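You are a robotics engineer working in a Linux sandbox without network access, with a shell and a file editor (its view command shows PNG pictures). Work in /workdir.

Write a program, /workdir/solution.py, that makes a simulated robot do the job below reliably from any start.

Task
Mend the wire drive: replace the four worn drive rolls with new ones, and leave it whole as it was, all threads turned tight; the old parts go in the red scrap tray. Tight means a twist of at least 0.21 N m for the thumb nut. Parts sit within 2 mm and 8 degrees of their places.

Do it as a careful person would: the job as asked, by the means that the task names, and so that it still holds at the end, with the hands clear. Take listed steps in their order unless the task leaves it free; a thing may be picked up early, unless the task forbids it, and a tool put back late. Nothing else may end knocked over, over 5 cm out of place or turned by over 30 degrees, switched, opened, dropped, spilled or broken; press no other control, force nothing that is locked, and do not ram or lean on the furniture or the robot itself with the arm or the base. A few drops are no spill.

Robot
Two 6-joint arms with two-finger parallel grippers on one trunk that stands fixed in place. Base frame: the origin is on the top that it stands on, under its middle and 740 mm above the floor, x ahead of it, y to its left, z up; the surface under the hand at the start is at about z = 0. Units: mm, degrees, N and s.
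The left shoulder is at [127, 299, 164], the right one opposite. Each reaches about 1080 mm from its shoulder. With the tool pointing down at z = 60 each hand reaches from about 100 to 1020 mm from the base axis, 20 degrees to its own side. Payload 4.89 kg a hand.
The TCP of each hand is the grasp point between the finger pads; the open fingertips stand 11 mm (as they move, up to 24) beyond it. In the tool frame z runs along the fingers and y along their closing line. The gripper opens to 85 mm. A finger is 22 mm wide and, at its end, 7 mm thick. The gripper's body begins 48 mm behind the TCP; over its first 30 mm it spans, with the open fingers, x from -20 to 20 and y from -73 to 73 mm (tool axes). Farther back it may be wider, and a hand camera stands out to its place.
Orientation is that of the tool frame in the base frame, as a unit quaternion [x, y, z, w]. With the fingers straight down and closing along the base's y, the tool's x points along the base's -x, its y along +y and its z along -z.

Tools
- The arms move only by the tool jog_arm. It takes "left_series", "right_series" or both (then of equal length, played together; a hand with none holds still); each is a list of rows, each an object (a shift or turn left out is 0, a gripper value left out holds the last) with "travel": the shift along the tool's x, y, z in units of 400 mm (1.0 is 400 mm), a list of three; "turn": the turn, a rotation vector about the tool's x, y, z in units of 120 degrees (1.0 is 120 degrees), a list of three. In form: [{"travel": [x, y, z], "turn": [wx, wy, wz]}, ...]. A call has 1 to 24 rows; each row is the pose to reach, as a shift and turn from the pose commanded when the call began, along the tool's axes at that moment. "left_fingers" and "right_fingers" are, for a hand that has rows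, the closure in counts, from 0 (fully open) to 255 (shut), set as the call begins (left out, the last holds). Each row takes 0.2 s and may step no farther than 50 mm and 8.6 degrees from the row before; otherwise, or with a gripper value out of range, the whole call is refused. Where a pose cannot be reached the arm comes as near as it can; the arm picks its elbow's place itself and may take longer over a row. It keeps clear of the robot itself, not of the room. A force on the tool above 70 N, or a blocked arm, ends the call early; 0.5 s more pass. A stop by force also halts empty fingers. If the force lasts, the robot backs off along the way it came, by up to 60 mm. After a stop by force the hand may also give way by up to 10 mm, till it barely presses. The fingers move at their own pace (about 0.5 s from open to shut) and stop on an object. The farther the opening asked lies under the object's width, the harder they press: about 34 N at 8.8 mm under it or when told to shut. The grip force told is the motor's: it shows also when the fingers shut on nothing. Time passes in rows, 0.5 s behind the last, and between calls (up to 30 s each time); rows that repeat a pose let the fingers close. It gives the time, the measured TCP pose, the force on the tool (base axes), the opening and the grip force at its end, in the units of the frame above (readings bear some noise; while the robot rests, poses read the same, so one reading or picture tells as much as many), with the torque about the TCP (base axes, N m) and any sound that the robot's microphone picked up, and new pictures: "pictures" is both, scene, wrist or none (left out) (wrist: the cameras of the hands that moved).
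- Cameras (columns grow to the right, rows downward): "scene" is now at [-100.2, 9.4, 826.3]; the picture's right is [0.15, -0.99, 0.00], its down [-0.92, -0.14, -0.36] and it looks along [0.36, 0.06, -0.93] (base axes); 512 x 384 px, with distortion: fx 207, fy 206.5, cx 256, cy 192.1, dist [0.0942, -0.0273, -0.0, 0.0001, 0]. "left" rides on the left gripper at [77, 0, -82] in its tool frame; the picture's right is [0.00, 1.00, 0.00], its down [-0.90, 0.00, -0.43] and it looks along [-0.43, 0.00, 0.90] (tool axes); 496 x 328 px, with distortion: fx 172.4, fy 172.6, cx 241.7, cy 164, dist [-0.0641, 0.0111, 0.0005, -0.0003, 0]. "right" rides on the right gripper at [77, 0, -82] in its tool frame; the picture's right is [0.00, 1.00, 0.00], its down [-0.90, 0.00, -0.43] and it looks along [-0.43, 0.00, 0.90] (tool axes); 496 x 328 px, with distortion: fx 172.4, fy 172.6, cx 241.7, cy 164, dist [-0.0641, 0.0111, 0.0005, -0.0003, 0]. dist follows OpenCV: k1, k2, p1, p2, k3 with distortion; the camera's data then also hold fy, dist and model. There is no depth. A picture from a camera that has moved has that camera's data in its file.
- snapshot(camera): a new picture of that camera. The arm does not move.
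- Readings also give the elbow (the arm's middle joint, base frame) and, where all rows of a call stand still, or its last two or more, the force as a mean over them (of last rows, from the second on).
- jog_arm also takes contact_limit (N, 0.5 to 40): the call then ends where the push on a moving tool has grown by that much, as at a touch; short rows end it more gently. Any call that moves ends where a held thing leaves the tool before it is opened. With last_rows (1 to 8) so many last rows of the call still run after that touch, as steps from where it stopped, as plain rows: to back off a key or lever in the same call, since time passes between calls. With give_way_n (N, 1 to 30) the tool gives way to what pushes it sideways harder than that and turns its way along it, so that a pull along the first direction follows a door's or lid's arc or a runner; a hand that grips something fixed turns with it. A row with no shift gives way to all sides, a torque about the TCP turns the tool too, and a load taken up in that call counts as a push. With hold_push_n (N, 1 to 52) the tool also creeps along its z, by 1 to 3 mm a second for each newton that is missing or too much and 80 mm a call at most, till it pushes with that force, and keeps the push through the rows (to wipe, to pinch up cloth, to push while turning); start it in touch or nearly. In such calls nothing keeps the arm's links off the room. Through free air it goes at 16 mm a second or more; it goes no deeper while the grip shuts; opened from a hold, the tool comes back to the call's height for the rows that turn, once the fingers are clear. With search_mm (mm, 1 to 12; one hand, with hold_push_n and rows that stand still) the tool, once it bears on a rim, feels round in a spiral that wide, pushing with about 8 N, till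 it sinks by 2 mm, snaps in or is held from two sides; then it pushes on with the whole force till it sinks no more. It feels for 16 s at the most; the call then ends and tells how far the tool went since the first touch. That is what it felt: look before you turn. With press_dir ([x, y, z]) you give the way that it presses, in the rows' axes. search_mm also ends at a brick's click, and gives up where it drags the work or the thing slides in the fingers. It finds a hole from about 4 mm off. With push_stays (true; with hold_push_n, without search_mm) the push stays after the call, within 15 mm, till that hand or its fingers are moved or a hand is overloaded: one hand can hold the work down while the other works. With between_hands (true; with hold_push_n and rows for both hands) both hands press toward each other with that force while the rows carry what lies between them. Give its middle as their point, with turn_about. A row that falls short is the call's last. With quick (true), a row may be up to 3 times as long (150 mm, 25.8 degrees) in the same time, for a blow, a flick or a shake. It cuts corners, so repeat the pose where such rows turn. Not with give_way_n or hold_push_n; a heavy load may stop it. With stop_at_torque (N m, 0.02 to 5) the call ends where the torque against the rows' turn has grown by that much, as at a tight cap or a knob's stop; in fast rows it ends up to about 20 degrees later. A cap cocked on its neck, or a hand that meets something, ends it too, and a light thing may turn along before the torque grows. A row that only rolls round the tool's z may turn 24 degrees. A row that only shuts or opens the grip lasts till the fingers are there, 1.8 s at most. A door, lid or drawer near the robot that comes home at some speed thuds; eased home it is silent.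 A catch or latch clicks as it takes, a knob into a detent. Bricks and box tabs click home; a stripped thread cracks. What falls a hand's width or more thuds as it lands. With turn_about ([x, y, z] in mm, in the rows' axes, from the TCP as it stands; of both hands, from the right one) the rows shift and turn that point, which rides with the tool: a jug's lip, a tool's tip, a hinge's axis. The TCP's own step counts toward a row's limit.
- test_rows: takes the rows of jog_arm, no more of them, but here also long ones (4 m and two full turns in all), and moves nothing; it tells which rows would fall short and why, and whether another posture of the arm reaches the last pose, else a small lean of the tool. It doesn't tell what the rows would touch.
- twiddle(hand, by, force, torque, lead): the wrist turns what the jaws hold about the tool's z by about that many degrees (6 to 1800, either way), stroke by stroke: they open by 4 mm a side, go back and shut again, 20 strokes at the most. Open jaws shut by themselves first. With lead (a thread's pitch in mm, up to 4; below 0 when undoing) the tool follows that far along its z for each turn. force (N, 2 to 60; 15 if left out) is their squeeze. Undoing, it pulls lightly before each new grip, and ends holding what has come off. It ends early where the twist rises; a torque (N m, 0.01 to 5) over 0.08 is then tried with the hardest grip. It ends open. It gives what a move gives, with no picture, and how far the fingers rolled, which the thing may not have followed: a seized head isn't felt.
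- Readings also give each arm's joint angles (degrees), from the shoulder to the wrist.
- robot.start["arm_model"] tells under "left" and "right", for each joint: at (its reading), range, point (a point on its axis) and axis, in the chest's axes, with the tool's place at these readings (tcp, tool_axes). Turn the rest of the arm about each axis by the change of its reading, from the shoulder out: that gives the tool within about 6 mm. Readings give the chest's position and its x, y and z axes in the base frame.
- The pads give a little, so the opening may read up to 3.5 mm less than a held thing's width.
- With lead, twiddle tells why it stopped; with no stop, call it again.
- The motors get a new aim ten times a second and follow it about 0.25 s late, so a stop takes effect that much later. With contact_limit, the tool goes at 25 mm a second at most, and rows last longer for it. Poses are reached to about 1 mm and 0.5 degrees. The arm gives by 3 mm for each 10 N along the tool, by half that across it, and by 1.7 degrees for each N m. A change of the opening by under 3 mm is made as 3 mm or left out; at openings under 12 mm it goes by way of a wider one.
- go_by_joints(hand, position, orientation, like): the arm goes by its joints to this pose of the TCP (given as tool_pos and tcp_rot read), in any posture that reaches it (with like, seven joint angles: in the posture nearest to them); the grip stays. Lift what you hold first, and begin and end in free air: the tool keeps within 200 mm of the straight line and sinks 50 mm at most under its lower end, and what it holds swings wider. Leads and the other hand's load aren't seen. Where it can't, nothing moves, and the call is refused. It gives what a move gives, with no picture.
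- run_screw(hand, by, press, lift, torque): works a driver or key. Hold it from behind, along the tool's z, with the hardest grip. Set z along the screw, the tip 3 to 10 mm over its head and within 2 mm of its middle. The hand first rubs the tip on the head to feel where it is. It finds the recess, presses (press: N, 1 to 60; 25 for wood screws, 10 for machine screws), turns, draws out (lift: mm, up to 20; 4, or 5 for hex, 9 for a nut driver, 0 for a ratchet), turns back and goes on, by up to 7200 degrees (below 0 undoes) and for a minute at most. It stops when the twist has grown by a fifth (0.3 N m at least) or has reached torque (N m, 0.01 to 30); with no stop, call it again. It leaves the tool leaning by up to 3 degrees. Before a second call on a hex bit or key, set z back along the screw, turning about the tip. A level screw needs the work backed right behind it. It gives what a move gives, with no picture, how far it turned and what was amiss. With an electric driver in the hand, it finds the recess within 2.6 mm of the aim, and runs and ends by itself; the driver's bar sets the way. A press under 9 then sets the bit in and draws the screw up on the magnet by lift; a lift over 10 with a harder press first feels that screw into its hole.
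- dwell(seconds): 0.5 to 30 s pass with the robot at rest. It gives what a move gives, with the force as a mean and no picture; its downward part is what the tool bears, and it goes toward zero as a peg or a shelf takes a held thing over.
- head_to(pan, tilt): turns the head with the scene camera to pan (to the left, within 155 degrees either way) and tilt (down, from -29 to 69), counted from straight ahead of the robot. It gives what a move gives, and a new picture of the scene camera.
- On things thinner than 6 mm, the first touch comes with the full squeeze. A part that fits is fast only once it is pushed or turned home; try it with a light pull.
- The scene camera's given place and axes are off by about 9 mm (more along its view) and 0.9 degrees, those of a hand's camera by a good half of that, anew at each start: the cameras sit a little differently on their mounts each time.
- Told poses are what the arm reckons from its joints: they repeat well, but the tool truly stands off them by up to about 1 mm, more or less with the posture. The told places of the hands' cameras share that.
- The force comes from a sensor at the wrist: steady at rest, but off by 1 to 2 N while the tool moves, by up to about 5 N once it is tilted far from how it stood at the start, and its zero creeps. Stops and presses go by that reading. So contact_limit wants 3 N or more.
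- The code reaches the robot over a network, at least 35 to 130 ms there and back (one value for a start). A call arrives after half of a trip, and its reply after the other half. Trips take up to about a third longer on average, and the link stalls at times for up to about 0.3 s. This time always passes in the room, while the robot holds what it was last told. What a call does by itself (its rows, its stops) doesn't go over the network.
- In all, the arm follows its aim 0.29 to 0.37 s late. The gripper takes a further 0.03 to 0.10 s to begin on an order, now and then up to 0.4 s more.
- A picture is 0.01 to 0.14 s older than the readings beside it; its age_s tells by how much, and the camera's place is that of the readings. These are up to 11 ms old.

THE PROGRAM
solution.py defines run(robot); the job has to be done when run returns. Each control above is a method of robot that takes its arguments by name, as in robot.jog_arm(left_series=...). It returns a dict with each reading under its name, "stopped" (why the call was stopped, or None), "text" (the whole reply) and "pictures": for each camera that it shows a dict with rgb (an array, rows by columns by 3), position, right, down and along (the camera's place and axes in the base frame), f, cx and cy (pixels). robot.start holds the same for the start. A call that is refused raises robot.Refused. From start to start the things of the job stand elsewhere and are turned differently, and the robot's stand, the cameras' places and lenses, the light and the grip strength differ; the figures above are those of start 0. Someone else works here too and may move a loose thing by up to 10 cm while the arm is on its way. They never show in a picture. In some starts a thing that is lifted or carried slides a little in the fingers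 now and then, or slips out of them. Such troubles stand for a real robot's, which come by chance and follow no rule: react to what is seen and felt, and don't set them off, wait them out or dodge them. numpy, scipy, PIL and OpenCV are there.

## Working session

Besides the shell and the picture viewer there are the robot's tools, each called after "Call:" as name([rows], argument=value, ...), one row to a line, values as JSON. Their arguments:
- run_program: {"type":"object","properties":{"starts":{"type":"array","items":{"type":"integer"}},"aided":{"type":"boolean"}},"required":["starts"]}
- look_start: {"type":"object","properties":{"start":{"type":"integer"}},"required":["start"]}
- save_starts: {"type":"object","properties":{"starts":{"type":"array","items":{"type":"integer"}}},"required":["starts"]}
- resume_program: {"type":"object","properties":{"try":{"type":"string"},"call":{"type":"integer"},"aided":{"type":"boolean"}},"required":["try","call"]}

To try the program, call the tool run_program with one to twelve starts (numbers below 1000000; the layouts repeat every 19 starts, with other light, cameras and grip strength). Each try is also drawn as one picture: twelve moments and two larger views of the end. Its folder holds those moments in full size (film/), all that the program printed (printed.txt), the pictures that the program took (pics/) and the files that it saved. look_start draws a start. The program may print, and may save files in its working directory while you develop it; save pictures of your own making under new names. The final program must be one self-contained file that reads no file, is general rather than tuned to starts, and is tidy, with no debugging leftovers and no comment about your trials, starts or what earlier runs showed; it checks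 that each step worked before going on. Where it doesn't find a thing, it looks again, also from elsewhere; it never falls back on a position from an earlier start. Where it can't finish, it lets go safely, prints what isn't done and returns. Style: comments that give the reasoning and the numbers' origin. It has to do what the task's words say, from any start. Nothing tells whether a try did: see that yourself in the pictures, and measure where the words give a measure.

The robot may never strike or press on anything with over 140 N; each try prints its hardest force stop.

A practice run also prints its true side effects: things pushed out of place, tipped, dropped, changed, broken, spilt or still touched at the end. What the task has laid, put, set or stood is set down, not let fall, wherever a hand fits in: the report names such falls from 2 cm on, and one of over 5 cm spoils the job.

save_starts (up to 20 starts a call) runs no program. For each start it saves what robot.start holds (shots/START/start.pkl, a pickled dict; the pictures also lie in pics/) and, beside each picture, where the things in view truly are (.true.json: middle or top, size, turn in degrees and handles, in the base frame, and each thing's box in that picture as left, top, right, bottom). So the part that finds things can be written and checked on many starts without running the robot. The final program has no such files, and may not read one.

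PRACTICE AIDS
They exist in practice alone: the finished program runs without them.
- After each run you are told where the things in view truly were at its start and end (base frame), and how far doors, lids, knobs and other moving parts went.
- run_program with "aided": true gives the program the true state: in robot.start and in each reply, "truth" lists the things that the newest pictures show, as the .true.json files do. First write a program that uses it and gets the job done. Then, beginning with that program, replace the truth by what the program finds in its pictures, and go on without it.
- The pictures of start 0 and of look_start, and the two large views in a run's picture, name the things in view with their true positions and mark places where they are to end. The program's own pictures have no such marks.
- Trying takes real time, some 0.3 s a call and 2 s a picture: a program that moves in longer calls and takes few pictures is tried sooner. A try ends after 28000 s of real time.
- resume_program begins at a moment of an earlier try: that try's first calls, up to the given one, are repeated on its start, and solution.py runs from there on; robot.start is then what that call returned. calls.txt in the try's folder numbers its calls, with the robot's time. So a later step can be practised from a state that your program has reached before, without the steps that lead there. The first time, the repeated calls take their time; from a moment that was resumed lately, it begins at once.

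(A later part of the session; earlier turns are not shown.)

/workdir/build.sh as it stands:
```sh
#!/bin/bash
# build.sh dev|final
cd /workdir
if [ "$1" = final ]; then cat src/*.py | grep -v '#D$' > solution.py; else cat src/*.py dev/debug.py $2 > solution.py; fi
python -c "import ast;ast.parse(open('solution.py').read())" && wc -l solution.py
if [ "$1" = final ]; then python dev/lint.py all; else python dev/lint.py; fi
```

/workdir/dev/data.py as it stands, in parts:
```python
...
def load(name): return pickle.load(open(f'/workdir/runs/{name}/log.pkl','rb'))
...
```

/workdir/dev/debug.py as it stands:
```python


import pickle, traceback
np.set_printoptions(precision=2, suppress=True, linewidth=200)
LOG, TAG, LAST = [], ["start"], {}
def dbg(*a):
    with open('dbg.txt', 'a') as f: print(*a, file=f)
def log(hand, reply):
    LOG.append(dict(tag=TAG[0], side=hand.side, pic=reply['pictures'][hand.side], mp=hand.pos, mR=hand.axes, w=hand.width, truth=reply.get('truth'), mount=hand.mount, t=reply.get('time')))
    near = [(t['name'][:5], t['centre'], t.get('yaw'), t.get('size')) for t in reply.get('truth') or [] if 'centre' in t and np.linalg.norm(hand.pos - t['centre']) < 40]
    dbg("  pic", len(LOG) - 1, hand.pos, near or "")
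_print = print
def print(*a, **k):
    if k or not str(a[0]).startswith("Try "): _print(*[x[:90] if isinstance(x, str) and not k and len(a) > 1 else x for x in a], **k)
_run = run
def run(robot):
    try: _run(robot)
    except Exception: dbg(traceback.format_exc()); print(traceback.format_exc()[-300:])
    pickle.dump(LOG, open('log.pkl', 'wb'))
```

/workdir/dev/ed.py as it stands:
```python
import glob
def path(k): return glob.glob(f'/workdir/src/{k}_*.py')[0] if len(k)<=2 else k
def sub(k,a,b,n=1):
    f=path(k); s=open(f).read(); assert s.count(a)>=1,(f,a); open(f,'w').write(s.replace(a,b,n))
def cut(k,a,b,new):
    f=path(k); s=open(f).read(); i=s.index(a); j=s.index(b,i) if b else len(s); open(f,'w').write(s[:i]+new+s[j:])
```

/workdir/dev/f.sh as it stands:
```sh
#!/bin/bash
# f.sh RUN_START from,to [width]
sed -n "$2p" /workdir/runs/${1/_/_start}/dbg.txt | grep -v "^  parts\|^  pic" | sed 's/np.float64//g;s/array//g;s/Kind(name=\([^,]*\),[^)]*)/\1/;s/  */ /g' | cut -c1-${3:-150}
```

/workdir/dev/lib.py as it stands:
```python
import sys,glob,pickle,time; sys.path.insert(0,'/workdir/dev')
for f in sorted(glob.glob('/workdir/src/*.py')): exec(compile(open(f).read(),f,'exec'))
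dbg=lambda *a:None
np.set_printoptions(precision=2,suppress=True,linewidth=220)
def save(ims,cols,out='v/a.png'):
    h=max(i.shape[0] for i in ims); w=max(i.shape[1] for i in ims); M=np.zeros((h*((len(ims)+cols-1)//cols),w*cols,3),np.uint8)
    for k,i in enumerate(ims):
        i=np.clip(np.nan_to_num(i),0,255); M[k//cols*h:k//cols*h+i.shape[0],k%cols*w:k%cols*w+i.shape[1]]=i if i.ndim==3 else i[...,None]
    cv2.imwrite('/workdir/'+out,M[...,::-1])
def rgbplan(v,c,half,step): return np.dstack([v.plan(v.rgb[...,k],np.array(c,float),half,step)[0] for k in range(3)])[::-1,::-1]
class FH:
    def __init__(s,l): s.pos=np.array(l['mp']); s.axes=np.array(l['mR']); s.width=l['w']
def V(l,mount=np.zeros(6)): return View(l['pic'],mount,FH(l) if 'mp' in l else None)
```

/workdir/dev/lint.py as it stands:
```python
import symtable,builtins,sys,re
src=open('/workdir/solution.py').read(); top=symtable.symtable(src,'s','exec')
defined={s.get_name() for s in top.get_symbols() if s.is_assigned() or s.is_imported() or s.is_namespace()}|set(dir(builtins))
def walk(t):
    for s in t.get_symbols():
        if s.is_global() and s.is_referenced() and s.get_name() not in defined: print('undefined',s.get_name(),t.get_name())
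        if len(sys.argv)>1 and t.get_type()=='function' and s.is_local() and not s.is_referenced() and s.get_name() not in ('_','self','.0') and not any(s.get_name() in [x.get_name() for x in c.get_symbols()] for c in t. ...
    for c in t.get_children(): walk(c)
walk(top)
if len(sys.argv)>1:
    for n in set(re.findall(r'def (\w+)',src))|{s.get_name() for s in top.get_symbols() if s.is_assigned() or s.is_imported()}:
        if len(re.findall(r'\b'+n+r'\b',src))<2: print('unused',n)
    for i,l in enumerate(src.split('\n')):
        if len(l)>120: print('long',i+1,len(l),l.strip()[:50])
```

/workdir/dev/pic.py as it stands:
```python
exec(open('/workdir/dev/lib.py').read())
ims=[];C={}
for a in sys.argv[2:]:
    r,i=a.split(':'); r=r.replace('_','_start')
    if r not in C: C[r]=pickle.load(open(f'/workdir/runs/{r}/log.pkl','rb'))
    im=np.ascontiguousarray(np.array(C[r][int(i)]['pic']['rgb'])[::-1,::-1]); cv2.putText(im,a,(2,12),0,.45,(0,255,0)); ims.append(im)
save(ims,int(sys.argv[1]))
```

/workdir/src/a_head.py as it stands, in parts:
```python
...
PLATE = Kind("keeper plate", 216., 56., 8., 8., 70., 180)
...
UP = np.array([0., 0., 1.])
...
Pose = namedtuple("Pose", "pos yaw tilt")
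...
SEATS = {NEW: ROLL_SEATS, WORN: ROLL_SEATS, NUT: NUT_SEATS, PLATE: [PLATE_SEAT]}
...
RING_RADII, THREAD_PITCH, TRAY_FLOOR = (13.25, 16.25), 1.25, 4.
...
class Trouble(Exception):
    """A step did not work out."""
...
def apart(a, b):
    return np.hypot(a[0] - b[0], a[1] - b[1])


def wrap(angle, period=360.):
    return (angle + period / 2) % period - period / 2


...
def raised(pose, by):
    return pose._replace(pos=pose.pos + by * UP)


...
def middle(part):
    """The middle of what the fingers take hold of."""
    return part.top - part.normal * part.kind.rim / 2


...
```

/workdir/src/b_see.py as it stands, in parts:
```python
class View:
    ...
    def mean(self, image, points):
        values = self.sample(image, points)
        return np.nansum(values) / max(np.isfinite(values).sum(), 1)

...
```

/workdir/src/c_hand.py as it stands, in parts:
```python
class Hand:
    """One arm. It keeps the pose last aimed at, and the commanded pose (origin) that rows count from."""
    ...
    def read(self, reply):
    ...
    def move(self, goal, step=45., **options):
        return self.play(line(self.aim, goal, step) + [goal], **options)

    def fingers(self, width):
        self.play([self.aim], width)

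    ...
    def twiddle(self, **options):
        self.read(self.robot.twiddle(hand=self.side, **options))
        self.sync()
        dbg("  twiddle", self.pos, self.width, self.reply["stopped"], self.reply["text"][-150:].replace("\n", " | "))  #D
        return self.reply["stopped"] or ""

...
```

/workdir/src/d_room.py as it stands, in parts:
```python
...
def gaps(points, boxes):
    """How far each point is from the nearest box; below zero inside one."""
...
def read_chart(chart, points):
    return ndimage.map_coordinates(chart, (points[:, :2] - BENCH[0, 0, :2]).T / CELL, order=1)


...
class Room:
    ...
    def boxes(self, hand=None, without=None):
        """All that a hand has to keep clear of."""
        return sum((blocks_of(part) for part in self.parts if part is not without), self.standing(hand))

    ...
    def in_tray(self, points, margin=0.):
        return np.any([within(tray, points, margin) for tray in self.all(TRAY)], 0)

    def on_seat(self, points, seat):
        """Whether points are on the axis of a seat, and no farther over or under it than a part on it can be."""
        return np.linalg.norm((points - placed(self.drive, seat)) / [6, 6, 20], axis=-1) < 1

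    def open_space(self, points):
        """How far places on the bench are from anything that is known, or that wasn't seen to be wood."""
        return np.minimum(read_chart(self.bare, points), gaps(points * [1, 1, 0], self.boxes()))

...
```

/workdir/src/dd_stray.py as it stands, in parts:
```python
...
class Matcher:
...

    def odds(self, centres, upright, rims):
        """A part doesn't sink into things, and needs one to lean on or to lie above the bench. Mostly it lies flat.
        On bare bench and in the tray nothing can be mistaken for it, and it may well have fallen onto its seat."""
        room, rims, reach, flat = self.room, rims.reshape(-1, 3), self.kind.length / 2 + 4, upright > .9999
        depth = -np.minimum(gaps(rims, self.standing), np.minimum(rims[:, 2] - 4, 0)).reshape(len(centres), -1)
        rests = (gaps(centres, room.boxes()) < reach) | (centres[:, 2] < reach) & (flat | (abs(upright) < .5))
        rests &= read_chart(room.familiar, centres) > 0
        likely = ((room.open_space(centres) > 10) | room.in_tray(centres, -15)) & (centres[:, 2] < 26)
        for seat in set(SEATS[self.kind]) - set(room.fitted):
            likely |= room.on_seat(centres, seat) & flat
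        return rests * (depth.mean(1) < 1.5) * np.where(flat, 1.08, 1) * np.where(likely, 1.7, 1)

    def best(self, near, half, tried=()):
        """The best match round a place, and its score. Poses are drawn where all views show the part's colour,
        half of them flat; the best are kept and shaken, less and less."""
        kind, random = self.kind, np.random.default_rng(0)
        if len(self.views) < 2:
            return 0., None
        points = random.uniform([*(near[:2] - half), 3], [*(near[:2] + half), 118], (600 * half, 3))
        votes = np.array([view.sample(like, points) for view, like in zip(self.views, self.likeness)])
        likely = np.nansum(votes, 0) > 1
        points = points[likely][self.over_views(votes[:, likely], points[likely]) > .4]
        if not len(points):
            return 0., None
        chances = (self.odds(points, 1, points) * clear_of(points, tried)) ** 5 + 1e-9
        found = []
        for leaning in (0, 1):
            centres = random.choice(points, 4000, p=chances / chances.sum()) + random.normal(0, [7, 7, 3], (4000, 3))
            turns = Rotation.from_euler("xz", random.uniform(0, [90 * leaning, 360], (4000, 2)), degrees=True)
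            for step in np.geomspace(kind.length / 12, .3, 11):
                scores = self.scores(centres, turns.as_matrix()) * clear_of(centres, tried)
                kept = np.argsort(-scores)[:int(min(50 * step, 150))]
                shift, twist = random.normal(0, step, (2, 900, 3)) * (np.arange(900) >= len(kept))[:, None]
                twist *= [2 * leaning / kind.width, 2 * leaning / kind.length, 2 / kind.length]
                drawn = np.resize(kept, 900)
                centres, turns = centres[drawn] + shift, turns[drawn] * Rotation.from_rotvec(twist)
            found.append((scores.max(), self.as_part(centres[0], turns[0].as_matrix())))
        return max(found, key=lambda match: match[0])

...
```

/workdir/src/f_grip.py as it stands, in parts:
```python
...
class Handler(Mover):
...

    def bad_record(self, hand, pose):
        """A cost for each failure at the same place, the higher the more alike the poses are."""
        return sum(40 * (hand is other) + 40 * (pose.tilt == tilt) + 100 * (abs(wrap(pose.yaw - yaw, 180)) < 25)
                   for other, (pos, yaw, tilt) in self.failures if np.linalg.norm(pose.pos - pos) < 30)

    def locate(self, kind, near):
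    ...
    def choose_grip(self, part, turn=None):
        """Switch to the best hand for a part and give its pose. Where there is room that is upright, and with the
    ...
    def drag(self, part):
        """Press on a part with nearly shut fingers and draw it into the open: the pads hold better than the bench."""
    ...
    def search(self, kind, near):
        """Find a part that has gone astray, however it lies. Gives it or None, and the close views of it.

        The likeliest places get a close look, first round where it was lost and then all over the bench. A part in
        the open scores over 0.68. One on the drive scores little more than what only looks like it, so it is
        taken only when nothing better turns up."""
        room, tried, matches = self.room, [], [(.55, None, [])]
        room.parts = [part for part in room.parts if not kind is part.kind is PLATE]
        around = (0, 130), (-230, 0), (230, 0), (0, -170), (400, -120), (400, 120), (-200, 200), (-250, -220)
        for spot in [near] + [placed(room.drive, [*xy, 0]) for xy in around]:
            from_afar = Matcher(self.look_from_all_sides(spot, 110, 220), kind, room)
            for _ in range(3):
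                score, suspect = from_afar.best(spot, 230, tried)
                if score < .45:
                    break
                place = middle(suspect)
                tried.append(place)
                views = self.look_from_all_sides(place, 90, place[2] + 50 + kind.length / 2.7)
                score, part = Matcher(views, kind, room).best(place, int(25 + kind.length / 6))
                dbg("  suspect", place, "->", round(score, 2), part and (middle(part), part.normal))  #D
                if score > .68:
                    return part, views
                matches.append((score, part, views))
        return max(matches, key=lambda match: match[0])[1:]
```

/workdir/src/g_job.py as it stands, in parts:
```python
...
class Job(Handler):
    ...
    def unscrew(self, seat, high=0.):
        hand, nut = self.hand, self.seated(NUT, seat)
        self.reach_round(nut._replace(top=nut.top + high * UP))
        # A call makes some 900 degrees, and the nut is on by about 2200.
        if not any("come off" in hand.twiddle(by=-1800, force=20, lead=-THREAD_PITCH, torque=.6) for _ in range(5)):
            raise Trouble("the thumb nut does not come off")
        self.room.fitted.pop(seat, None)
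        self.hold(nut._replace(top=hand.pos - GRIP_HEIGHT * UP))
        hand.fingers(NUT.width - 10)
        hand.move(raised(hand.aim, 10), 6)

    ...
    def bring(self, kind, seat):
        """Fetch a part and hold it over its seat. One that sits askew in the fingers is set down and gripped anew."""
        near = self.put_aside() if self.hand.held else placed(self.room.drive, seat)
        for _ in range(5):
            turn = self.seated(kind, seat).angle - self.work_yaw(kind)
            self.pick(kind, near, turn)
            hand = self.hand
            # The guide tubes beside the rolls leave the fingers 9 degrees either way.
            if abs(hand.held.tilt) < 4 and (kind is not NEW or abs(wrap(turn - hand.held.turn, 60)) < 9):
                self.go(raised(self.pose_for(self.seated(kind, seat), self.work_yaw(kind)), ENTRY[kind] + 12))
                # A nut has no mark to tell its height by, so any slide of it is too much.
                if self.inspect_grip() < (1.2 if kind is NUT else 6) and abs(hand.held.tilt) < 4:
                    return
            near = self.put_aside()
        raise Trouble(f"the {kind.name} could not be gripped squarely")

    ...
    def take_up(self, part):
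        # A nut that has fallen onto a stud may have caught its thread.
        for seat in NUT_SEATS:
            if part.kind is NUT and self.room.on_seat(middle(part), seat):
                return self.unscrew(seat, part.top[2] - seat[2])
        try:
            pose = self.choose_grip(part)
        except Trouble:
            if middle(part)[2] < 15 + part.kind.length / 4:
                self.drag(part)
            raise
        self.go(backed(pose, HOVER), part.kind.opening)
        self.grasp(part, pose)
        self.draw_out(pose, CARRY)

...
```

Call:
resume_program(try="022_start6", call=75, aided=true)

```text
start 6: the program ran to its end; ended at 371 s after 49 calls; force stops 0; side effects: wd nut1 is still touched; picture: runs/023_start6/film.png
truly, at the start (base frame, mm): new drive roll middle [296.0, 447.0, 6.0], turned 170.0 degrees; new drive roll middle [490.0, 385.0, 6.0], turned -150.0 degrees; new drive roll middle [335.0, 303.0, 6.0], turned -90.0 degrees; new drive roll middle [129.0, 166.0, 6.0], turned -122.0 degrees; keeper plate middle [300.0, 120.0, 91.0], turned -90.0 degrees; thumb nut middle [300.0, 212.0, 104.0], turned -90.0 degrees; thumb nut middle [300.0, 28.0, 104.0], turned -90.0 degrees; worn drive roll middle [279.0, 158.0, 80.0], turned -90.0 degrees; worn drive roll middle [279.0, 82.0, 80.0], turned -90.0 degrees; worn drive roll middle [320.0, 158.0, 80.0], turned -90.0 degrees; worn drive roll middle [320.0, 82.0, 80.0], turned -90.0 degrees; red scrap tray top [254.0, -97.0, 4.0], turned -78.0 degrees; leaflet middle [528.0, 110.0, 133.0], turned -87.0 degrees; red scrap tray middle [254.0, -97.0, 15.0], turned -78.0 degrees; stop pin middle [290.0, -274.0, 30.0], turned 90.0 degrees
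truly, at the end (base frame, mm): new drive roll middle [296.0, 447.0, 6.0], turned 170.0 degrees; new drive roll middle [490.0, 385.0, 6.0], turned -150.0 degrees; new drive roll middle [335.0, 303.0, 6.0], turned -90.0 degrees; new drive roll middle [129.0, 166.0, 6.0], turned -122.0 degrees; keeper plate middle [300.0, 120.0, 91.0], turned -90.0 degrees; thumb nut middle [300.0, 212.0, 104.0], turned -90.0 degrees; thumb nut middle [299.0, 28.0, 122.0], turned 96.0 degrees; worn drive roll middle [279.0, 158.0, 80.0], turned -90.0 degrees; worn drive roll middle [279.0, 82.0, 80.0], turned -90.0 degrees; worn drive roll middle [320.0, 158.0, 80.0], turned -90.0 degrees; worn drive roll middle [320.0, 82.0, 80.0], turned -90.0 degrees; red scrap tray top [254.0, -97.0, 4.0], turned -78.0 degrees; red scrap tray middle [254.0, -97.0, 15.0], turned -78.0 degrees; leaflet middle [528.0, 110.0, 133.0], turned -87.0 degrees; stop pin middle [290.0, -274.0, 30.0], turned 90.0 degrees; thick washer middle [227.0, -290.0, 4.0], turned 90.0 degrees
dropped 13 1.0 [([300.0, 28.0, 112.0], [30.0, 30.0, 18.0])]
  pull stuck True [300.3  27.9 133.3] 29.9
  tw -1800 [300.2  28.3 138.5] 29.9 it has come off its thread and : -200.0 strokes: 2 st False
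dropped 13 0.0 [([300.0, 28.0, 112.0], [30.0, 30.0, 18.0])]
  pull stuck False [300.1  28.3 143.9] 29.9
dropped 8 0.5 [([300.0, 28.0, 112.0], [30.0, 30.0, 18.0])]
  pull stuck False [299.8  28.  143.8] 29.9
dropped 4 0.0 [([300.0, 28.0, 112.0], [30.0, 30.0, 18.0])]
  pull stuck False [300.2  28.4 143.8] 29.9
dropped 13 -1.0 [([300.0, 28.0, 112.0], [30.0, 30.0, 18.0])]
  pull stuck False [299.5  28.2 143.8] 29.6
```

```bash
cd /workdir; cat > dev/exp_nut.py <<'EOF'

def run(robot):
    hand = Hand(robot, "right")
    def truth():
        r = robot.snapshot(camera="right")
        return [t['centre'] for t in r['truth'] if 'nut' in t['name'] and apart(t['centre'], hand.pos) < 40]
    def tw(**k):
        why = hand.twiddle(**k); print("  tw", k['by'], hand.pos, hand.width, why[:20], hand.reply['text'].split('fingers rolled')[1][:8]); return why
    top = Pose(np.array([300., 28., 134.]), 0., 0.)
    for high, dx, dy in ((13, 1., .4), (13, 1.1, -.3), (14, -1., .3), (12, .3, 1.), (13, .8, .7), (13, 1., .3), (11, 1., .3), (13, 0, -1.1)):
        hand.fingers(19.5)
        hand.move(raised(hand.aim, 10), 6)
        hand.move(Pose(top.pos + [dx, dy, high], 0., 0.), 6)
        hand.fingers(38)
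        hand.move(raised(top, 30), width=46)
        t = truth(); print("dropped", high, dx, dy, t)
        if not t: return
        hand.move(raised(top, .5), 4, contact_limit=6)
        if "come off" in tw(by=-1800, force=20, lead=-1.25, torque=.6): continue
        tw(by=180, force=20, lead=1.25, torque=.35); print("  ", truth())
        for _ in range(2):
            if "come off" in tw(by=-1800, force=20, lead=-1.25, torque=.6): break
        else:
            hand.fingers(19.5)
            stuck = hand.move(raised(top, 10), 2, contact_limit=10)
            print("  pull stuck", stuck, hand.pos, hand.width, truth())
            if stuck: return
EOF
./build.sh dev dev/exp_nut.py | tail -1
```

```text
1783 solution.py
```

Call:
resume_program(try="022_start6", call=75, aided=true)

```text
start 6: the program ran to its end; ended at 851 s after 96 calls; force stops 0; side effects: wd nut1 is still touched; picture: runs/024_start6/film.png
truly, at the start (base frame, mm): new drive roll middle [296.0, 447.0, 6.0], turned 170.0 degrees; new drive roll middle [490.0, 385.0, 6.0], turned -150.0 degrees; new drive roll middle [335.0, 303.0, 6.0], turned -90.0 degrees; new drive roll middle [129.0, 166.0, 6.0], turned -122.0 degrees; keeper plate middle [300.0, 120.0, 91.0], turned -90.0 degrees; thumb nut middle [300.0, 212.0, 104.0], turned -90.0 degrees; thumb nut middle [300.0, 28.0, 104.0], turned -90.0 degrees; worn drive roll middle [279.0, 158.0, 80.0], turned -90.0 degrees; worn drive roll middle [279.0, 82.0, 80.0], turned -90.0 degrees; worn drive roll middle [320.0, 158.0, 80.0], turned -90.0 degrees; worn drive roll middle [320.0, 82.0, 80.0], turned -90.0 degrees; red scrap tray top [254.0, -97.0, 4.0], turned -78.0 degrees; leaflet middle [528.0,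 110.0, 133.0], turned -87.0 degrees; red scrap tray middle [254.0, -97.0, 15.0], turned -78.0 degrees; stop pin middle [290.0, -274.0, 30.0], turned 90.0 degrees
truly, at the end (base frame, mm): new drive roll middle [296.0, 447.0, 6.0], turned 170.0 degrees; new drive roll middle [490.0, 385.0, 6.0], turned -150.0 degrees; new drive roll middle [335.0, 303.0, 6.0], turned -90.0 degrees; new drive roll middle [129.0, 166.0, 6.0], turned -122.0 degrees; keeper plate middle [300.0, 120.0, 91.0], turned -90.0 degrees; thumb nut middle [300.0, 212.0, 104.0], turned -90.0 degrees; thumb nut middle [300.0, 28.0, 117.0], turned -157.0 degrees; worn drive roll middle [279.0, 158.0, 80.0], turned -90.0 degrees; worn drive roll middle [279.0, 82.0, 80.0], turned -90.0 degrees; worn drive roll middle [320.0, 158.0, 80.0], turned -90.0 degrees; worn drive roll middle [320.0, 82.0, 80.0], turned -90.0 degrees; red scrap tray top [254.0, -97.0, 4.0], turned -78.0 degrees; red scrap tray middle [254.0, -97.0, 15.0], turned -78.0 degrees; leaflet middle [528.0, 110.0, 133.0], turned -87.0 degrees; stop pin middle [290.0, -274.0, 30.0], turned 90.0 degrees; thick washer middle [227.0, -290.0, 4.0], turned 90.0 degrees
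dropped 13 1.0 0.4 [[300.0, 28.0, 112.0]]
  tw -1800 [300.3  28.4 135.1] 44.4 the twist at the wri : -35.0

  tw 180 [300.   27.5 134.6] 44.4  : 180.0

   [[300.0, 28.0, 111.0]]
  tw -1800 [299.7  28.1 140.3] 29.6 it has come off its  : -320.0
dropped 13 1.1 -0.3 [[300.0, 28.0, 112.0]]
  tw -1800 [300.4  28.1 134.6] 43.5 the twist at the wri : -34.0

  tw 180 [299.8  27.7 134.2] 44.9  : 180.0

   [[300.0, 28.0, 111.0]]
  tw -1800 [299.5  27.5 141. ] 29.6 it has come off its  : -340.0
dropped 14 -1.0 0.3 [[300.0, 28.0, 112.0]]
  tw -1800 [300.3  27.8 135. ] 44.9 the twist at the wri : -56.0

  tw 180 [300.1  28.  134.4] 44.9  : 180.0

   [[300.0, 28.0, 111.0]]
  tw -1800 [300.1  28.3 140.2] 29.6 it has come off its  : -200.0
dropped 12 0.3 1.0 [[300.0, 28.0, 112.0]]
  tw -1800 [299.8  28.1 134.9] 44.4 the twist at the wri : -33.0

  tw 180 [300.4  28.2 134.4] 44.4  : 180.0

   [[300.0, 28.0, 111.0]]
  tw -1800 [299.9  27.9 140.8] 29.2 it has come off its  : -340.0
dropped 13 0.8 0.7 [[300.0, 28.0, 112.0]]
  tw -1800 [300.4  28.2 134.8] 43.5 the twist at the wri : -35.0

  tw 180 [300.1  28.  134.6] 44.4  : 180.0

   [[300.0, 28.0, 111.0]]
  tw -1800 [299.7  28.1 141.1] 29.6 it has come off its  : -340.0
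dropped 13 1.0 0.3 [[300.0, 28.0, 112.0]]
  tw -1800 [300.   28.  135.2] 44.4 the twist at the wri : -292.0
  tw 180 [300.1  28.  134.7] 44.4  : 180.0

   [[300.0, 28.0, 111.0]]
  tw -1800 [300.   27.8 140.7] 29.6 it has come off its  : -310.0
dropped 11 1.0 0.3 [[300.0, 28.0, 112.0]]
  tw -1800 [299.9  28.  134.8] 43.5 the twist at the wri : -32.0

  tw 180 [299.9  27.8 134.2] 44.4  : 180.0

   [[300.0, 28.0, 111.0]]
  tw -1800 [299.4  28.2 140.6] 29.2 it has come off its  : -340.0
dropped 13 0 -1.1 [[300.0, 28.0, 112.0]]
  tw -1800 [300.7  28.3 134.9] 43.5 the twist at the wri : -35.0

  tw 180 [300.3  28.2 134.2] 44.9  : 180.0

   [[300.0, 28.0, 111.0]]
  tw -1800 [300.2  28.2 140.5] 29.6 it has come off its  : -340.0
```

```bash
cd /workdir && cat > /tmp/e2.py <<'EOF'
exec(open('/workdir/dev/ed.py').read())
sub('g','''        if not any("come off" in hand.twiddle(by=-1800, force=20, lead=-THREAD_PITCH, torque=.6) for _ in range(5)):
            raise Trouble("the thumb nut does not come off")
''','''        for _ in range(5):
            why = hand.twiddle(by=-1800, force=20, lead=-THREAD_PITCH, torque=.6)
            if "come off" in why:
                break
            # A nut that has only just caught its thread binds when undone, till it has gone on by a bit.
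            if why:
                hand.twiddle(by=180, force=20, lead=THREAD_PITCH, torque=.35)
        else:
            raise Trouble("the thumb nut does not come off")
''')
EOF
grep -q "only just caught" src/g_job.py || python /tmp/e2.py
for s in 0 1; do echo "=== $s"; dev/f.sh 022_$s 1,5000 140 | grep "TROUBLE\|DROP\|stray\|drag\| grip \|grasp" | tail -22; done
```

```text
=== 0
TROUBLE the fingers met something on their way round the thumb nut [ 363.8 -230.3 38.7] 2043.8
 stray thumb nut (([ 360.4 , -233.94, 13.71]), ([ 0.57, 0.82, -0.11]))
 grip left 558 [ 362.03 -231.6 30.96] 55 -15 10
TROUBLE the fingers met something on their way round the thumb nut [ 363.3 -230.1 38.9] 2091.2
 stray thumb nut (([ 360.71, -234.29, 14.28]), ([ 0.62, 0.77, -0.14]))
 grip right 692 [ 364.14 -229.99 31.36] -129 30 10
TROUBLE the fingers met something on their way round the thumb nut [ 366.6 -226.4 37.9] 2166.9
 stray thumb nut (([ 360.31, -233.76, 14.27]), ([ 0.61, 0.79, -0.04]))
 grip right 797 [ 363.7 -229.43 30.91] -128 30 10
TROUBLE the fingers met something on their way round the thumb nut [ 366.2 -226.2 37.8] 2208.6
 stray thumb nut (([ 360.79, -233.61, 14.14]), ([0.64, 0.77, 0. ]))
 grip right 956 [ 364.29 -229.36 30.61] 51 -30 10
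TROUBLE the fingers met something on their way round the thumb nut [ 367. -226.3 38. ] 2255.4
 stray thumb nut (([ 359.74, -233.91, 14.29]), ([ 0.58, 0.81, -0.09]))
 grip left 1089 [ 361.4 -231.6 31.45] 54 -15 10
TROUBLE the fingers met something on their way round the thumb nut [ 363.4 -230.1 39.2] 2320.4
 stray thumb nut (([ 360.53, -235.23, 13.93]), ([ 0.53, 0.82, -0.19]))
 grip left 1188 [ 360.53 -235.23 31.22] 57 0 12
TROUBLE the fingers met something on their way round the thumb nut [ 361.2 -235.8 39.6] 2375.2
 stray thumb nut (([ 360.79, -233.22, 14.16]), ([ 0.56, 0.82, -0.1 ]))
 grip left 1316 [ 360.79 -233.22 31.31] 56 0 10
TROUBLE the fingers met something on their way round the thumb nut [ 361.7 -233.9 39.5] 2429.2
=== 1
TROUBLE the fingers did not close on the new roll [ 329.5 -300. 42.3] 3445.6
 stray new roll (([ 293.39, -308.81, 24. ]), ([-0.02, -0.89, -0.45]))
 grip right 154 [ 293.57 -301.03 42.08] -91 45 16
 grasp new roll [0.63 0.93 0.32] 30.0
TROUBLE the fingers did not close on the new roll [ 294.2 -300.1 42.4] 3979.0
 stray new roll (([ 272.68, -308.23, 23.93]), ([ 0.05, -0.96, -0.29]))
 grip left 185 [ 272.68 -308.23 41.51] 93 0 12
TROUBLE the fingers met something on their way round the new roll [ 272.3 -308. 75.9] 4364.5
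 stray new roll (([ 330.67, -304.27, 20.44]), ([-0. , 0.95, -0.33]))
 grip left 305 [ 330.65 -298.77 38.55] -90 30 20
 grasp new roll [-0.35 1.97 4.55] 30.3
TROUBLE the fingers did not close on the new roll [ 330.3 -296.8 43.1] 4842.9
 stray new roll (([ 328.44, -304.93, 18.68]), ([ 0.01, 0.94, -0.34]))
 grip left 448 [ 328.46 -302.08 36.98] 90 -15 20
TROUBLE the fingers met something on their way round the new roll [ 328.8 -301.7 39.7] 5345.7
 stray new roll (([ 294.46, -309.04, 23.96]), ([-0.01, -0.9 , -0.44]))
 grip left 396 [ 294.49 -306.19 42.67] -91 15 16
 grasp new roll [-0.39 0.29 0.73] 30.3
TROUBLE the fingers did not close on the new roll [ 294.1 -305.9 43.4] 5880.4
 stray new roll (([ 331.68, -305.09, 18.3 ]), ([ 0.01, 0.95, -0.32]))
 grip right 567 [ 331.79 -297.32 35.87] -91 45 16
TROUBLE the fingers met something on their way round the new roll [ 332.1 -292.8 39.9] 6397.1
```

```bash
cd /workdir && for s in 1 10 12; do echo "=== $s"; dev/f.sh 022_$s 1,5000 130 | grep "TROUBLE\|DROP\|stray\|drag\|suspect" | awk '/DROP/{n=NR} {a[NR]=$0} END{for(i=n;i<n+19&&i<=NR;i++)print a[i]}' | sed 's/(\[/[/g;s/\])/]/g;s/\.[0-9][0-9]\?\([], ]\)\([^[]*->\)/\1\2/g'; done; python - <<'EOF'
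import pickle,numpy as np
for s,w in (1,'new'),(10,'new'),(12,'plate'):
    L=pickle.load(open(f'/workdir/runs/022_start{s}/log.pkl','rb'))
    print(s,{(tuple(t['centre']),tuple(t['size'])) for l in L[-60:] for t in l.get('truth') or [] if w in t['name'] or 'washer' in t['name']})
EOF
```

```text
=== 1
DROP new roll [290.81 -13.25 165. ]
TROUBLE practice drop [296.5 -35.4 184.4] 1103.3
 suspect [293 -9.64 68.9 ] -> 0.61 ([293.18, -10.06, 70.19], [0., 0., 1.])
 suspect [271 104.92 79.48] -> 0.54 ([233.92, 109.4 , 76.17], [-0., -0., -1.])
 suspect [200 40.12 37.18] -> 0.48 ([205.76, 82.76, 52.93], [-0.88, 0.08, -0.47])
 suspect [ 372 -305.05 23.89] -> 0.65 ([ 412.39, -309.14, 23.91], [ 0.02, -0.91, -0.41])
 suspect [ 310 -304.9 23.94] -> 0.64 ([ 315.63, -307.12, 15.81], [-0. , 0.93, -0.37])
 suspect [ 348 -309.88 16.6 ] -> 0.65 ([ 322.61, -309.81, 23.74], [-0. , -0.89, -0.45])
 suspect [226 112.53 77.77] -> 0.58 ([201.69, 102.42, 55.01], [-0.99, 0.01, -0.16])
 suspect [284 177.51 63.06] -> 0.47 ([297.21, 154.42, 68.38], [-0.86, -0.02, -0.51])
 suspect [297 146.2 68.07] -> 0.46 ([298.63, 146.01, 68.57], [-0.9 , -0.01, -0.44])
 suspect [334 93.51 53.55] -> 0.44 ([328.73, 93.01, 53.25], [-0.01, -0.9 , -0.43])
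 suspect [261 204.07 20.11] -> 0.32 ([288.83, 170.84, 65.58], [ 0. , -0.85, -0.52])
 suspect [349 70.87 65.08] -> 0.48 ([332.61, 93.1 , 51.2 ], [-0.01, -0.87, -0.49])
 suspect [ 264 -304.95 23.71] -> 0.65 ([ 273.76, -306.12, 17.85], [ 0.02, 0.93, -0.36])
 suspect [ 262 -168.7 19.24] -> 0.39 ([ 240.15, -164.75, 15.57], [-0.5 , -0.16, 0.85])
 suspect [ 220 -318.24 23.98] -> 0.0 None
 suspect [ 457 -310.25 14.08] -> 0.66 ([ 411.13, -309.77, 23.76], [-0.01, -0.88, -0.47])
 suspect [ 430 -309.9 14.3 ] -> 0.66 ([ 397.39, -309.74, 23.94], [-0.03, -0.9 , -0.44])
=== 10
DROP worn roll [247.78 32.26 131. ]
TROUBLE practice drop [227.5 32. 151.3] 656.6
 suspect [111 31.31 6. ] -> 0.0 None
 suspect [127 23.13 23.99] -> 1.28 ([111.99, 31.54, 6. ], [0., 0., 1.])
 stray worn roll ([111.99, 31.54, 6. ], [0., 0., 1.])
TROUBLE the right arm stopped in row 3 (right hand): the held thing left the tool [208.1 32.3 65.6] 825.6
 suspect [206 37.92 6. ] -> 1.18 ([206.24, 38.15, 6. ], [0., 0., 1.])
 stray new roll ([206.24, 38.15, 6. ], [0., 0., 1.])
TROUBLE the right arm stopped in row 6 (right hand): the held thing left the tool [162.5 28.9 65.9] 910.6
 suspect [276 110.55 76.4 ] -> 0.56 ([251.73, 115.58, 53.91], [-0.98, -0.01, -0.19])
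 suspect [278 29.24 76. ] -> 0.58 ([251.51, 54.06, 52.81], [-0.98, 0.01, -0.21])
 suspect [142 -68.71 15.16] -> 0.6 ([142.69, -67.72, 16.01], [ 0.57, -0.11, 0.81])
 suspect [317 30.31 76.01] -> 0.46 ([346.27, 9.2 , 70.03], [-0.84, 0.01, -0.55])
 suspect [ 246 -127.54 13.99] -> 0.41 ([ 220.22, -136.61, 25.33], [-0.85, -0.12, 0.51])
 suspect [ 218 -174.6 18.64] -> 0.22 ([ 238.37, -154.87, 25.86], [ 0.71, -0.63, 0.31])
 suspect [ 403 -309.98 14.54] -> 0.63 ([ 451.76, -309.05, 23.91], [ 0. , -0.9 , -0.44])
 suspect [ 441 -304.67 23.96] -> 0.65 ([ 440.72, -308.87, 23.9 ], [ 0.03, -0.92, -0.4 ])
 suspect [ 363 -305. 23.83] -> 0.63 ([ 381.45, -306.45, 14.98], [ 0. , 0.93, -0.37])
 suspect [319 104.75 76.02] -> 0.5 ([284.31, 109.54, 76.36], [-0., -0., -1.])
=== 12
DROP keeper plate [269.31 53.49 139.25]
TROUBLE practice drop [250.6 69.9 160.1] 1435.5
 suspect [309 68.18 70.51] -> 0.71 ([309.72, 68.7 , 69.26], [0.77, 0.01, 0.64])
 stray keeper plate ([309.72, 68.7 , 69.26], [0.77, 0.01, 0.64])
TROUBLE the keeper plate lies where no hand gets round it [321.4 71.7 200.6] 1489.4
 suspect [309 68.56 68.5 ] -> 0.7 ([309.59, 68.49, 68.11], [0.77, 0. , 0.64])
 stray keeper plate ([309.59, 68.49, 68.11], [0.77, 0. , 0.64])
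 drag [-2.88 0.44 9.05] [ -0. -60. 0.] -2 20
TROUBLE the keeper plate lies where no hand gets round it [316.1 8.1 94.2] 1557.2
 suspect [308 64.13 68.97] -> 0.72 ([308.68, 64.28, 69.87], [ 0.78, -0.02, 0.62])
 stray keeper plate ([308.68, 64.28, 69.87], [ 0.78, -0.02, 0.62])
TROUBLE the keeper plate lies where no hand gets round it [321.1 67.7 198.8] 1609.3
 suspect [308 64.74 68.86] -> 0.73 ([308.64, 64.94, 69.22], [ 0.76, -0. , 0.65])
 stray keeper plate ([308.64, 64.94, 69.22], [ 0.76, -0. , 0.65])
TROUBLE the keeper plate lies where no hand gets round it [321.3 67.8 198.7] 1657.2
 suspect [308 65.56 69.41] -> 0.73 ([308.11, 64.65, 69.94], [ 0.76, -0.01, 0.65])
 stray keeper plate ([308.11, 64.65, 69.94], [ 0.76, -0.01, 0.65])
TROUBLE the keeper plate lies where no hand gets round it [321.7 69.1 199.6] 1705.6
 suspect [308 65.81 68.17] -> 0.72 ([308.76, 65.27, 69.97], [ 0.78, -0.01, 0.62])
1 {((271.0, 32.0, 80.0), (40.0, 40.0, 12.0)), ((229.0, 32.0, 80.0), (40.0, 40.0, 12.0)), ((370.0, 340.0, 6.0), (40.0, 40.0, 12.0)), ((177.0, -340.0, 4.0), (28.0, 28.0, 8.0)), ((293.0, -10.0, 68.0), (40.0, 40.0, 12.0))}
10 set()
12 {((306.0, 64.0, 73.0), (216.0, 56.0, 8.0)), ((307.0, 65.0, 73.0), (216.0, 56.0, 8.0))}
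```

```bash
cd /workdir && cat > /tmp/e3.py <<'EOF'
exec(open('/workdir/dev/ed.py').read())
cut('dd','    def odds(self','    def best(self','''    def odds(self, centres, upright, rims):
        """A part doesn't sink into things, and needs one to lean on or to lie above the bench; a small one that leans
        also needs a footing. Mostly it lies flat. On bare bench away from the next workplace, and in the tray,
        nothing can be mistaken for it, and it may well have fallen onto its seat."""
        room, reach, flat = self.room, self.kind.length / 2 + 4, upright > .9999
        foot = rims[np.arange(len(rims)), rims[..., 2].argmin(1)] - 14 * UP
        rims, familiar = rims.reshape(-1, 3), read_chart(room.familiar, centres)
        depth = -np.minimum(gaps(rims, self.standing), np.minimum(rims[:, 2] - 4, 0)).reshape(len(centres), -1)
        rests = (gaps(centres, room.boxes()) < reach) | (centres[:, 2] < reach) & (flat | (abs(upright) < .5))
        rests &= (familiar > 0) & (flat | (self.kind is PLATE) | (foot[:, 2] < 0) | (gaps(foot, room.boxes()) < 8))
        likely = ((room.open_space(centres) > 10) & (familiar > 25) | room.in_tray(centres, -15)) & (centres[:, 2] < 26)
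        for seat in set(SEATS[self.kind]) - set(room.fitted):
            likely |= room.on_seat(centres, seat) & flat
        return rests * (depth.mean(1) < 1.5) * np.where(flat, 1.08, 1) * np.where(likely, 1.7, 1)

''')
sub('dd','self.odds(points, 1, points)','self.odds(points, 1, points[:, None])')
sub('f','''    def bad_record(self, hand, pose):
        """A cost for each failure at the same place, the higher the more alike the poses are."""
        return sum(40 * (hand is other) + 40 * (pose.tilt == tilt) + 100 * (abs(wrap(pose.yaw - yaw, 180)) < 25)
                   for other, (pos, yaw, tilt) in self.failures if np.linalg.norm(pose.pos - pos) < 30)
''','''    def failures_at(self, point):
        return [(hand, pose) for hand, pose in self.failures if np.linalg.norm(pose.pos - point) < 30]

    def bad_record(self, hand, pose):
        """A cost for each failure at the same place, the higher the more alike the poses are."""
        return sum(40 * (hand is other) + 40 * (pose.tilt == tilt) + 100 * (abs(wrap(pose.yaw - yaw, 180)) < 25)
                   for other, (_, yaw, tilt) in self.failures_at(pose.pos))
''')
sub('f','''        taken only when nothing better turns up."""
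        room, tried, matches = self.room, [], [(.55, None, [])]''','''        taken only when nothing better turns up, and each grip that has failed there counts against it."""
        room, tried, matches = self.room, [], [(0., None, [])]''')
sub('f','''                matches.append((score, part, views))
''','''                if score > .55:
                    matches.append((score - .03 * len(self.failures_at(part.top)), part, views))
''')
sub('g','''        try:
            pose = self.choose_grip(part)
        except Trouble:
''','''        try:
            if len(self.failures_at(part.top)) > 2:
                self.failures.pop(0)
                raise Trouble(f"the {part.kind.name} lies in a tight corner")
            pose = self.choose_grip(part)
        except Trouble:
''')
EOF
grep -q "failures_at" src/f_grip.py || python /tmp/e3.py; cat dev/t15.py; cat dev/cases.py | head -20; for k in "thumb nut" "keeper plate" "worn roll" "new roll"; do echo "$k $(cat runs/0{19,20}_*/dbg.txt | grep -A60 "TROUBLE.*left the" | grep -m1000 "TROUBLE.*left the\|stray" | grep -A1 TROUBLE | grep -c "stray $k")"; done
```

```text
exec(open('/workdir/dev/sim.py').read())
from multiprocessing import Pool
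cv2.setNumThreads(1)
C=cases()
def truemid(c):
    t=c['t']; m=np.array(t['centre'],float)
    if c['kind']=='thumb nut': m[2]+=3.5*np.cos(np.radians(t['tilt']))
    return m
def err(p,c): return np.linalg.norm(p.top-p.normal*p.kind.height/2-c['t']['centre']) if p else 999
def one(i):
    c=C[i]; k=KIND[c['kind']]; m=truemid(c); room=job_of(c,True).room; o=np.array([*c['drive'][0][:2],0])
    if len(c['close'])<2: return None
    rel=lambda p:p and tuple((middle(p)-o).round().astype(int).tolist())
    M=Matcher([V(l,l['mount']) for l in c['close']],k,room); t=time.time()
    s,p=M.best(m+[6,-5,0],30 if k is not PLATE else 60); t=time.time()-t
    s2,q=M.best(m,130,[m]) if k is not PLATE else (0,None)
    F=Matcher([V(l,l['mount']) for l in c['far'][-4:]],k,room); tried=[]; rank=9; sf=0
    spot=np.mean([v.eye for v in F.views],0)
    for n in range(4):
        sf,f=F.best(spot,230,tried)
        if err(f,c)<20: rank=n; break
        if not f: break
        tried.append(middle(f))
    tt=c['t']['tilt']
    if k in (WORN,PLATE): tt=min(tt,180-tt)
    tilt=np.degrees(np.arccos(np.clip(p.normal[2],-1,1))) if p else 999
    return i,k.name[0],tuple((m-o).round().astype(int).tolist()),tt,round(s,2),round(err(p,c),1),round(tilt-tt),round(s2,2),rel(q),round(t,1),rank,round(sf,2),round(apart(spot,m))
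if __name__=='__main__':
    R=[r for r in Pool(2).map(one,list(map(int,sys.argv[1:])) or range(len(C))) if r]
    pickle.dump(R,open('/tmp/R.pkl','wb'))
    for k in 'nwtk':
        x=np.array([[r[4],r[5],abs(r[6]),r[7],r[11]] for r in R if r[1]==k])
        if len(x): print(k,len(x),'score/err/tilt/neg/far',*np.percentile(x,[5,50,95],axis=0).T)
    for r in R:
        if r[5]>3 or abs(r[6])>12 or r[4]<.66 or r[10]>0: print(*r[:7],'rank',*r[10:])
    print('neg',[(r[0],r[1],float(r[7]),r[8]) for r in sorted(R,key=lambda r:-r[7])[:24]])
import pickle,glob,os
def cases(pat='0*'):
    out=[]
    for d in sorted(glob.glob(f'/workdir/runs/{pat}_start*/cases.pkl')):
        last=None
        for c in pickle.load(open(d,'rb')):
            key=(c['kind'],tuple(c['t']['centre']),c['t']['tilt']) if c['t'] else None
            if key is None or key!=last: out.append(dict(c,run=d.split('/')[3]))
            last=key
    return out
thumb nut 1
keeper plate 3
worn roll 6
new roll 6
```

```bash
cd /workdir && cat > /tmp/e4.py <<'EOF'
exec(open('/workdir/dev/ed.py').read())
cut('g','''        try:
            if len(self.failures_at''','''                self.drag(part)''','''        on_bench = middle(part)[2] < 15 + part.kind.length / 4
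        try:
            if on_bench and len(self.failures_at(part.top)) > 1:
                self.failures = []
                raise Trouble(f"the {part.kind.name} lies in a tight corner")
            pose = self.choose_grip(part)
        except Trouble:
            if on_bench:
''')
EOF
python /tmp/e4.py; cp /tmp/R.pkl /tmp/R_old.pkl; (OMP_NUM_THREADS=1 python dev/t15.py > /tmp/t15.txt 2>&1 &) ; n=$(grep -n "suspect \[142" runs/022_start10/dbg.txt | head -1 | cut -d: -f1); sed -n "$((n-9)),${n}p" runs/022_start10/dbg.txt | grep pic | cut -c1-60;  python - <<'EOF'
import pickle,numpy as np
L=pickle.load(open(f'/workdir/runs/022_start10/log.pkl','rb'))
print({(t['name'],tuple(t['centre']),t.get('tilt')) for l in L[70:100] for t in l.get('truth') or [] if 'centre' in t and np.hypot(t['centre'][0]-142,t['centre'][1]+68)<70})
EOF
```

```text
  pic 75 [151.9 -77.9  80.2] 
  pic 76 [133.4 -78.1  79.8] 
  pic 77 [132.7 -59.6  80.2] 
  pic 78 [154.5 -65.1  80.5] 
set()
```

```bash
cd /workdir && python dev/pic.py 2 022_10:75 022_10:77
```

```text
(no output)
```

View /workdir/v/a.png

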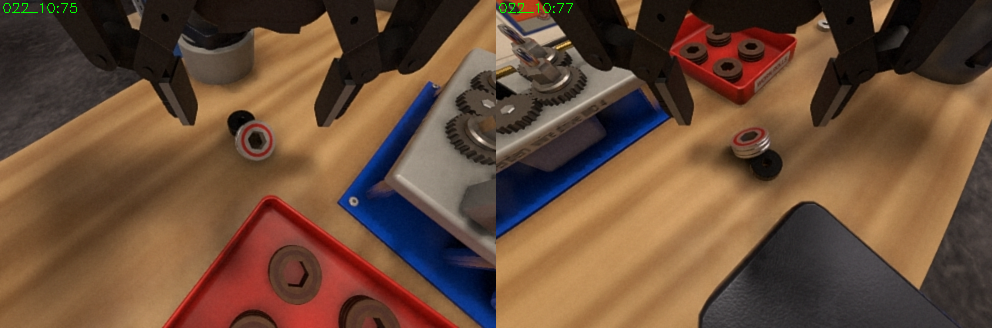

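```bash
cd /workdir; pkill -f dev/t15.py; cat > /tmp/e5.py <<'EOF'
exec(open('/workdir/dev/ed.py').read())
sub('dd','''        likely = ((room.open_space(centres) > 10) & (familiar > 25) | room.in_tray(centres, -15)) & (centres[:, 2] < 26)
''','''        on_wood = (read_chart(room.bare, centres) > 10) & (familiar > 25) & (centres[:, 2] < 26)
        likely = on_wood & (room.open_space(centres) > 10) | room.in_tray(centres, -15) & (centres[:, 2] < 26)
''')
sub('dd','np.where(likely, 1.7, 1)','np.select([likely, on_wood], [1.7, 1.3], 1)')
EOF
grep -q on_wood src/dd_stray.py || python /tmp/e5.py; sed -n '/def take_up/,/def back_off/p' src/g_job.py; timeout 570 env OMP_NUM_THREADS=1 python dev/t15.py > /tmp/t15.txt 2>&1; cut -c1-1200 /tmp/t15.txt
```

```text
    def take_up(self, part):
        # A nut that has fallen onto a stud may have caught its thread.
        for seat in NUT_SEATS:
            if part.kind is NUT and self.room.on_seat(middle(part), seat):
                return self.unscrew(seat, part.top[2] - seat[2])
        on_bench = middle(part)[2] < 15 + part.kind.length / 4
        try:
            if on_bench and len(self.failures_at(part.top)) > 1:
                self.failures = []
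                raise Trouble(f"the {part.kind.name} lies in a tight corner")
            pose = self.choose_grip(part)
        except Trouble:
            if on_bench:
                self.drag(part)
            raise
        self.go(backed(pose, HOVER), part.kind.opening)
        self.grasp(part, pose)
        self.draw_out(pose, CARRY)

    def back_off(self):
```

```bash
cd /workdir && (OMP_NUM_THREADS=1 nohup nice python dev/t15.py > /tmp/t15.txt 2>&1 &); ./build.sh dev | tail -3
```

```text
1775 solution.py
```

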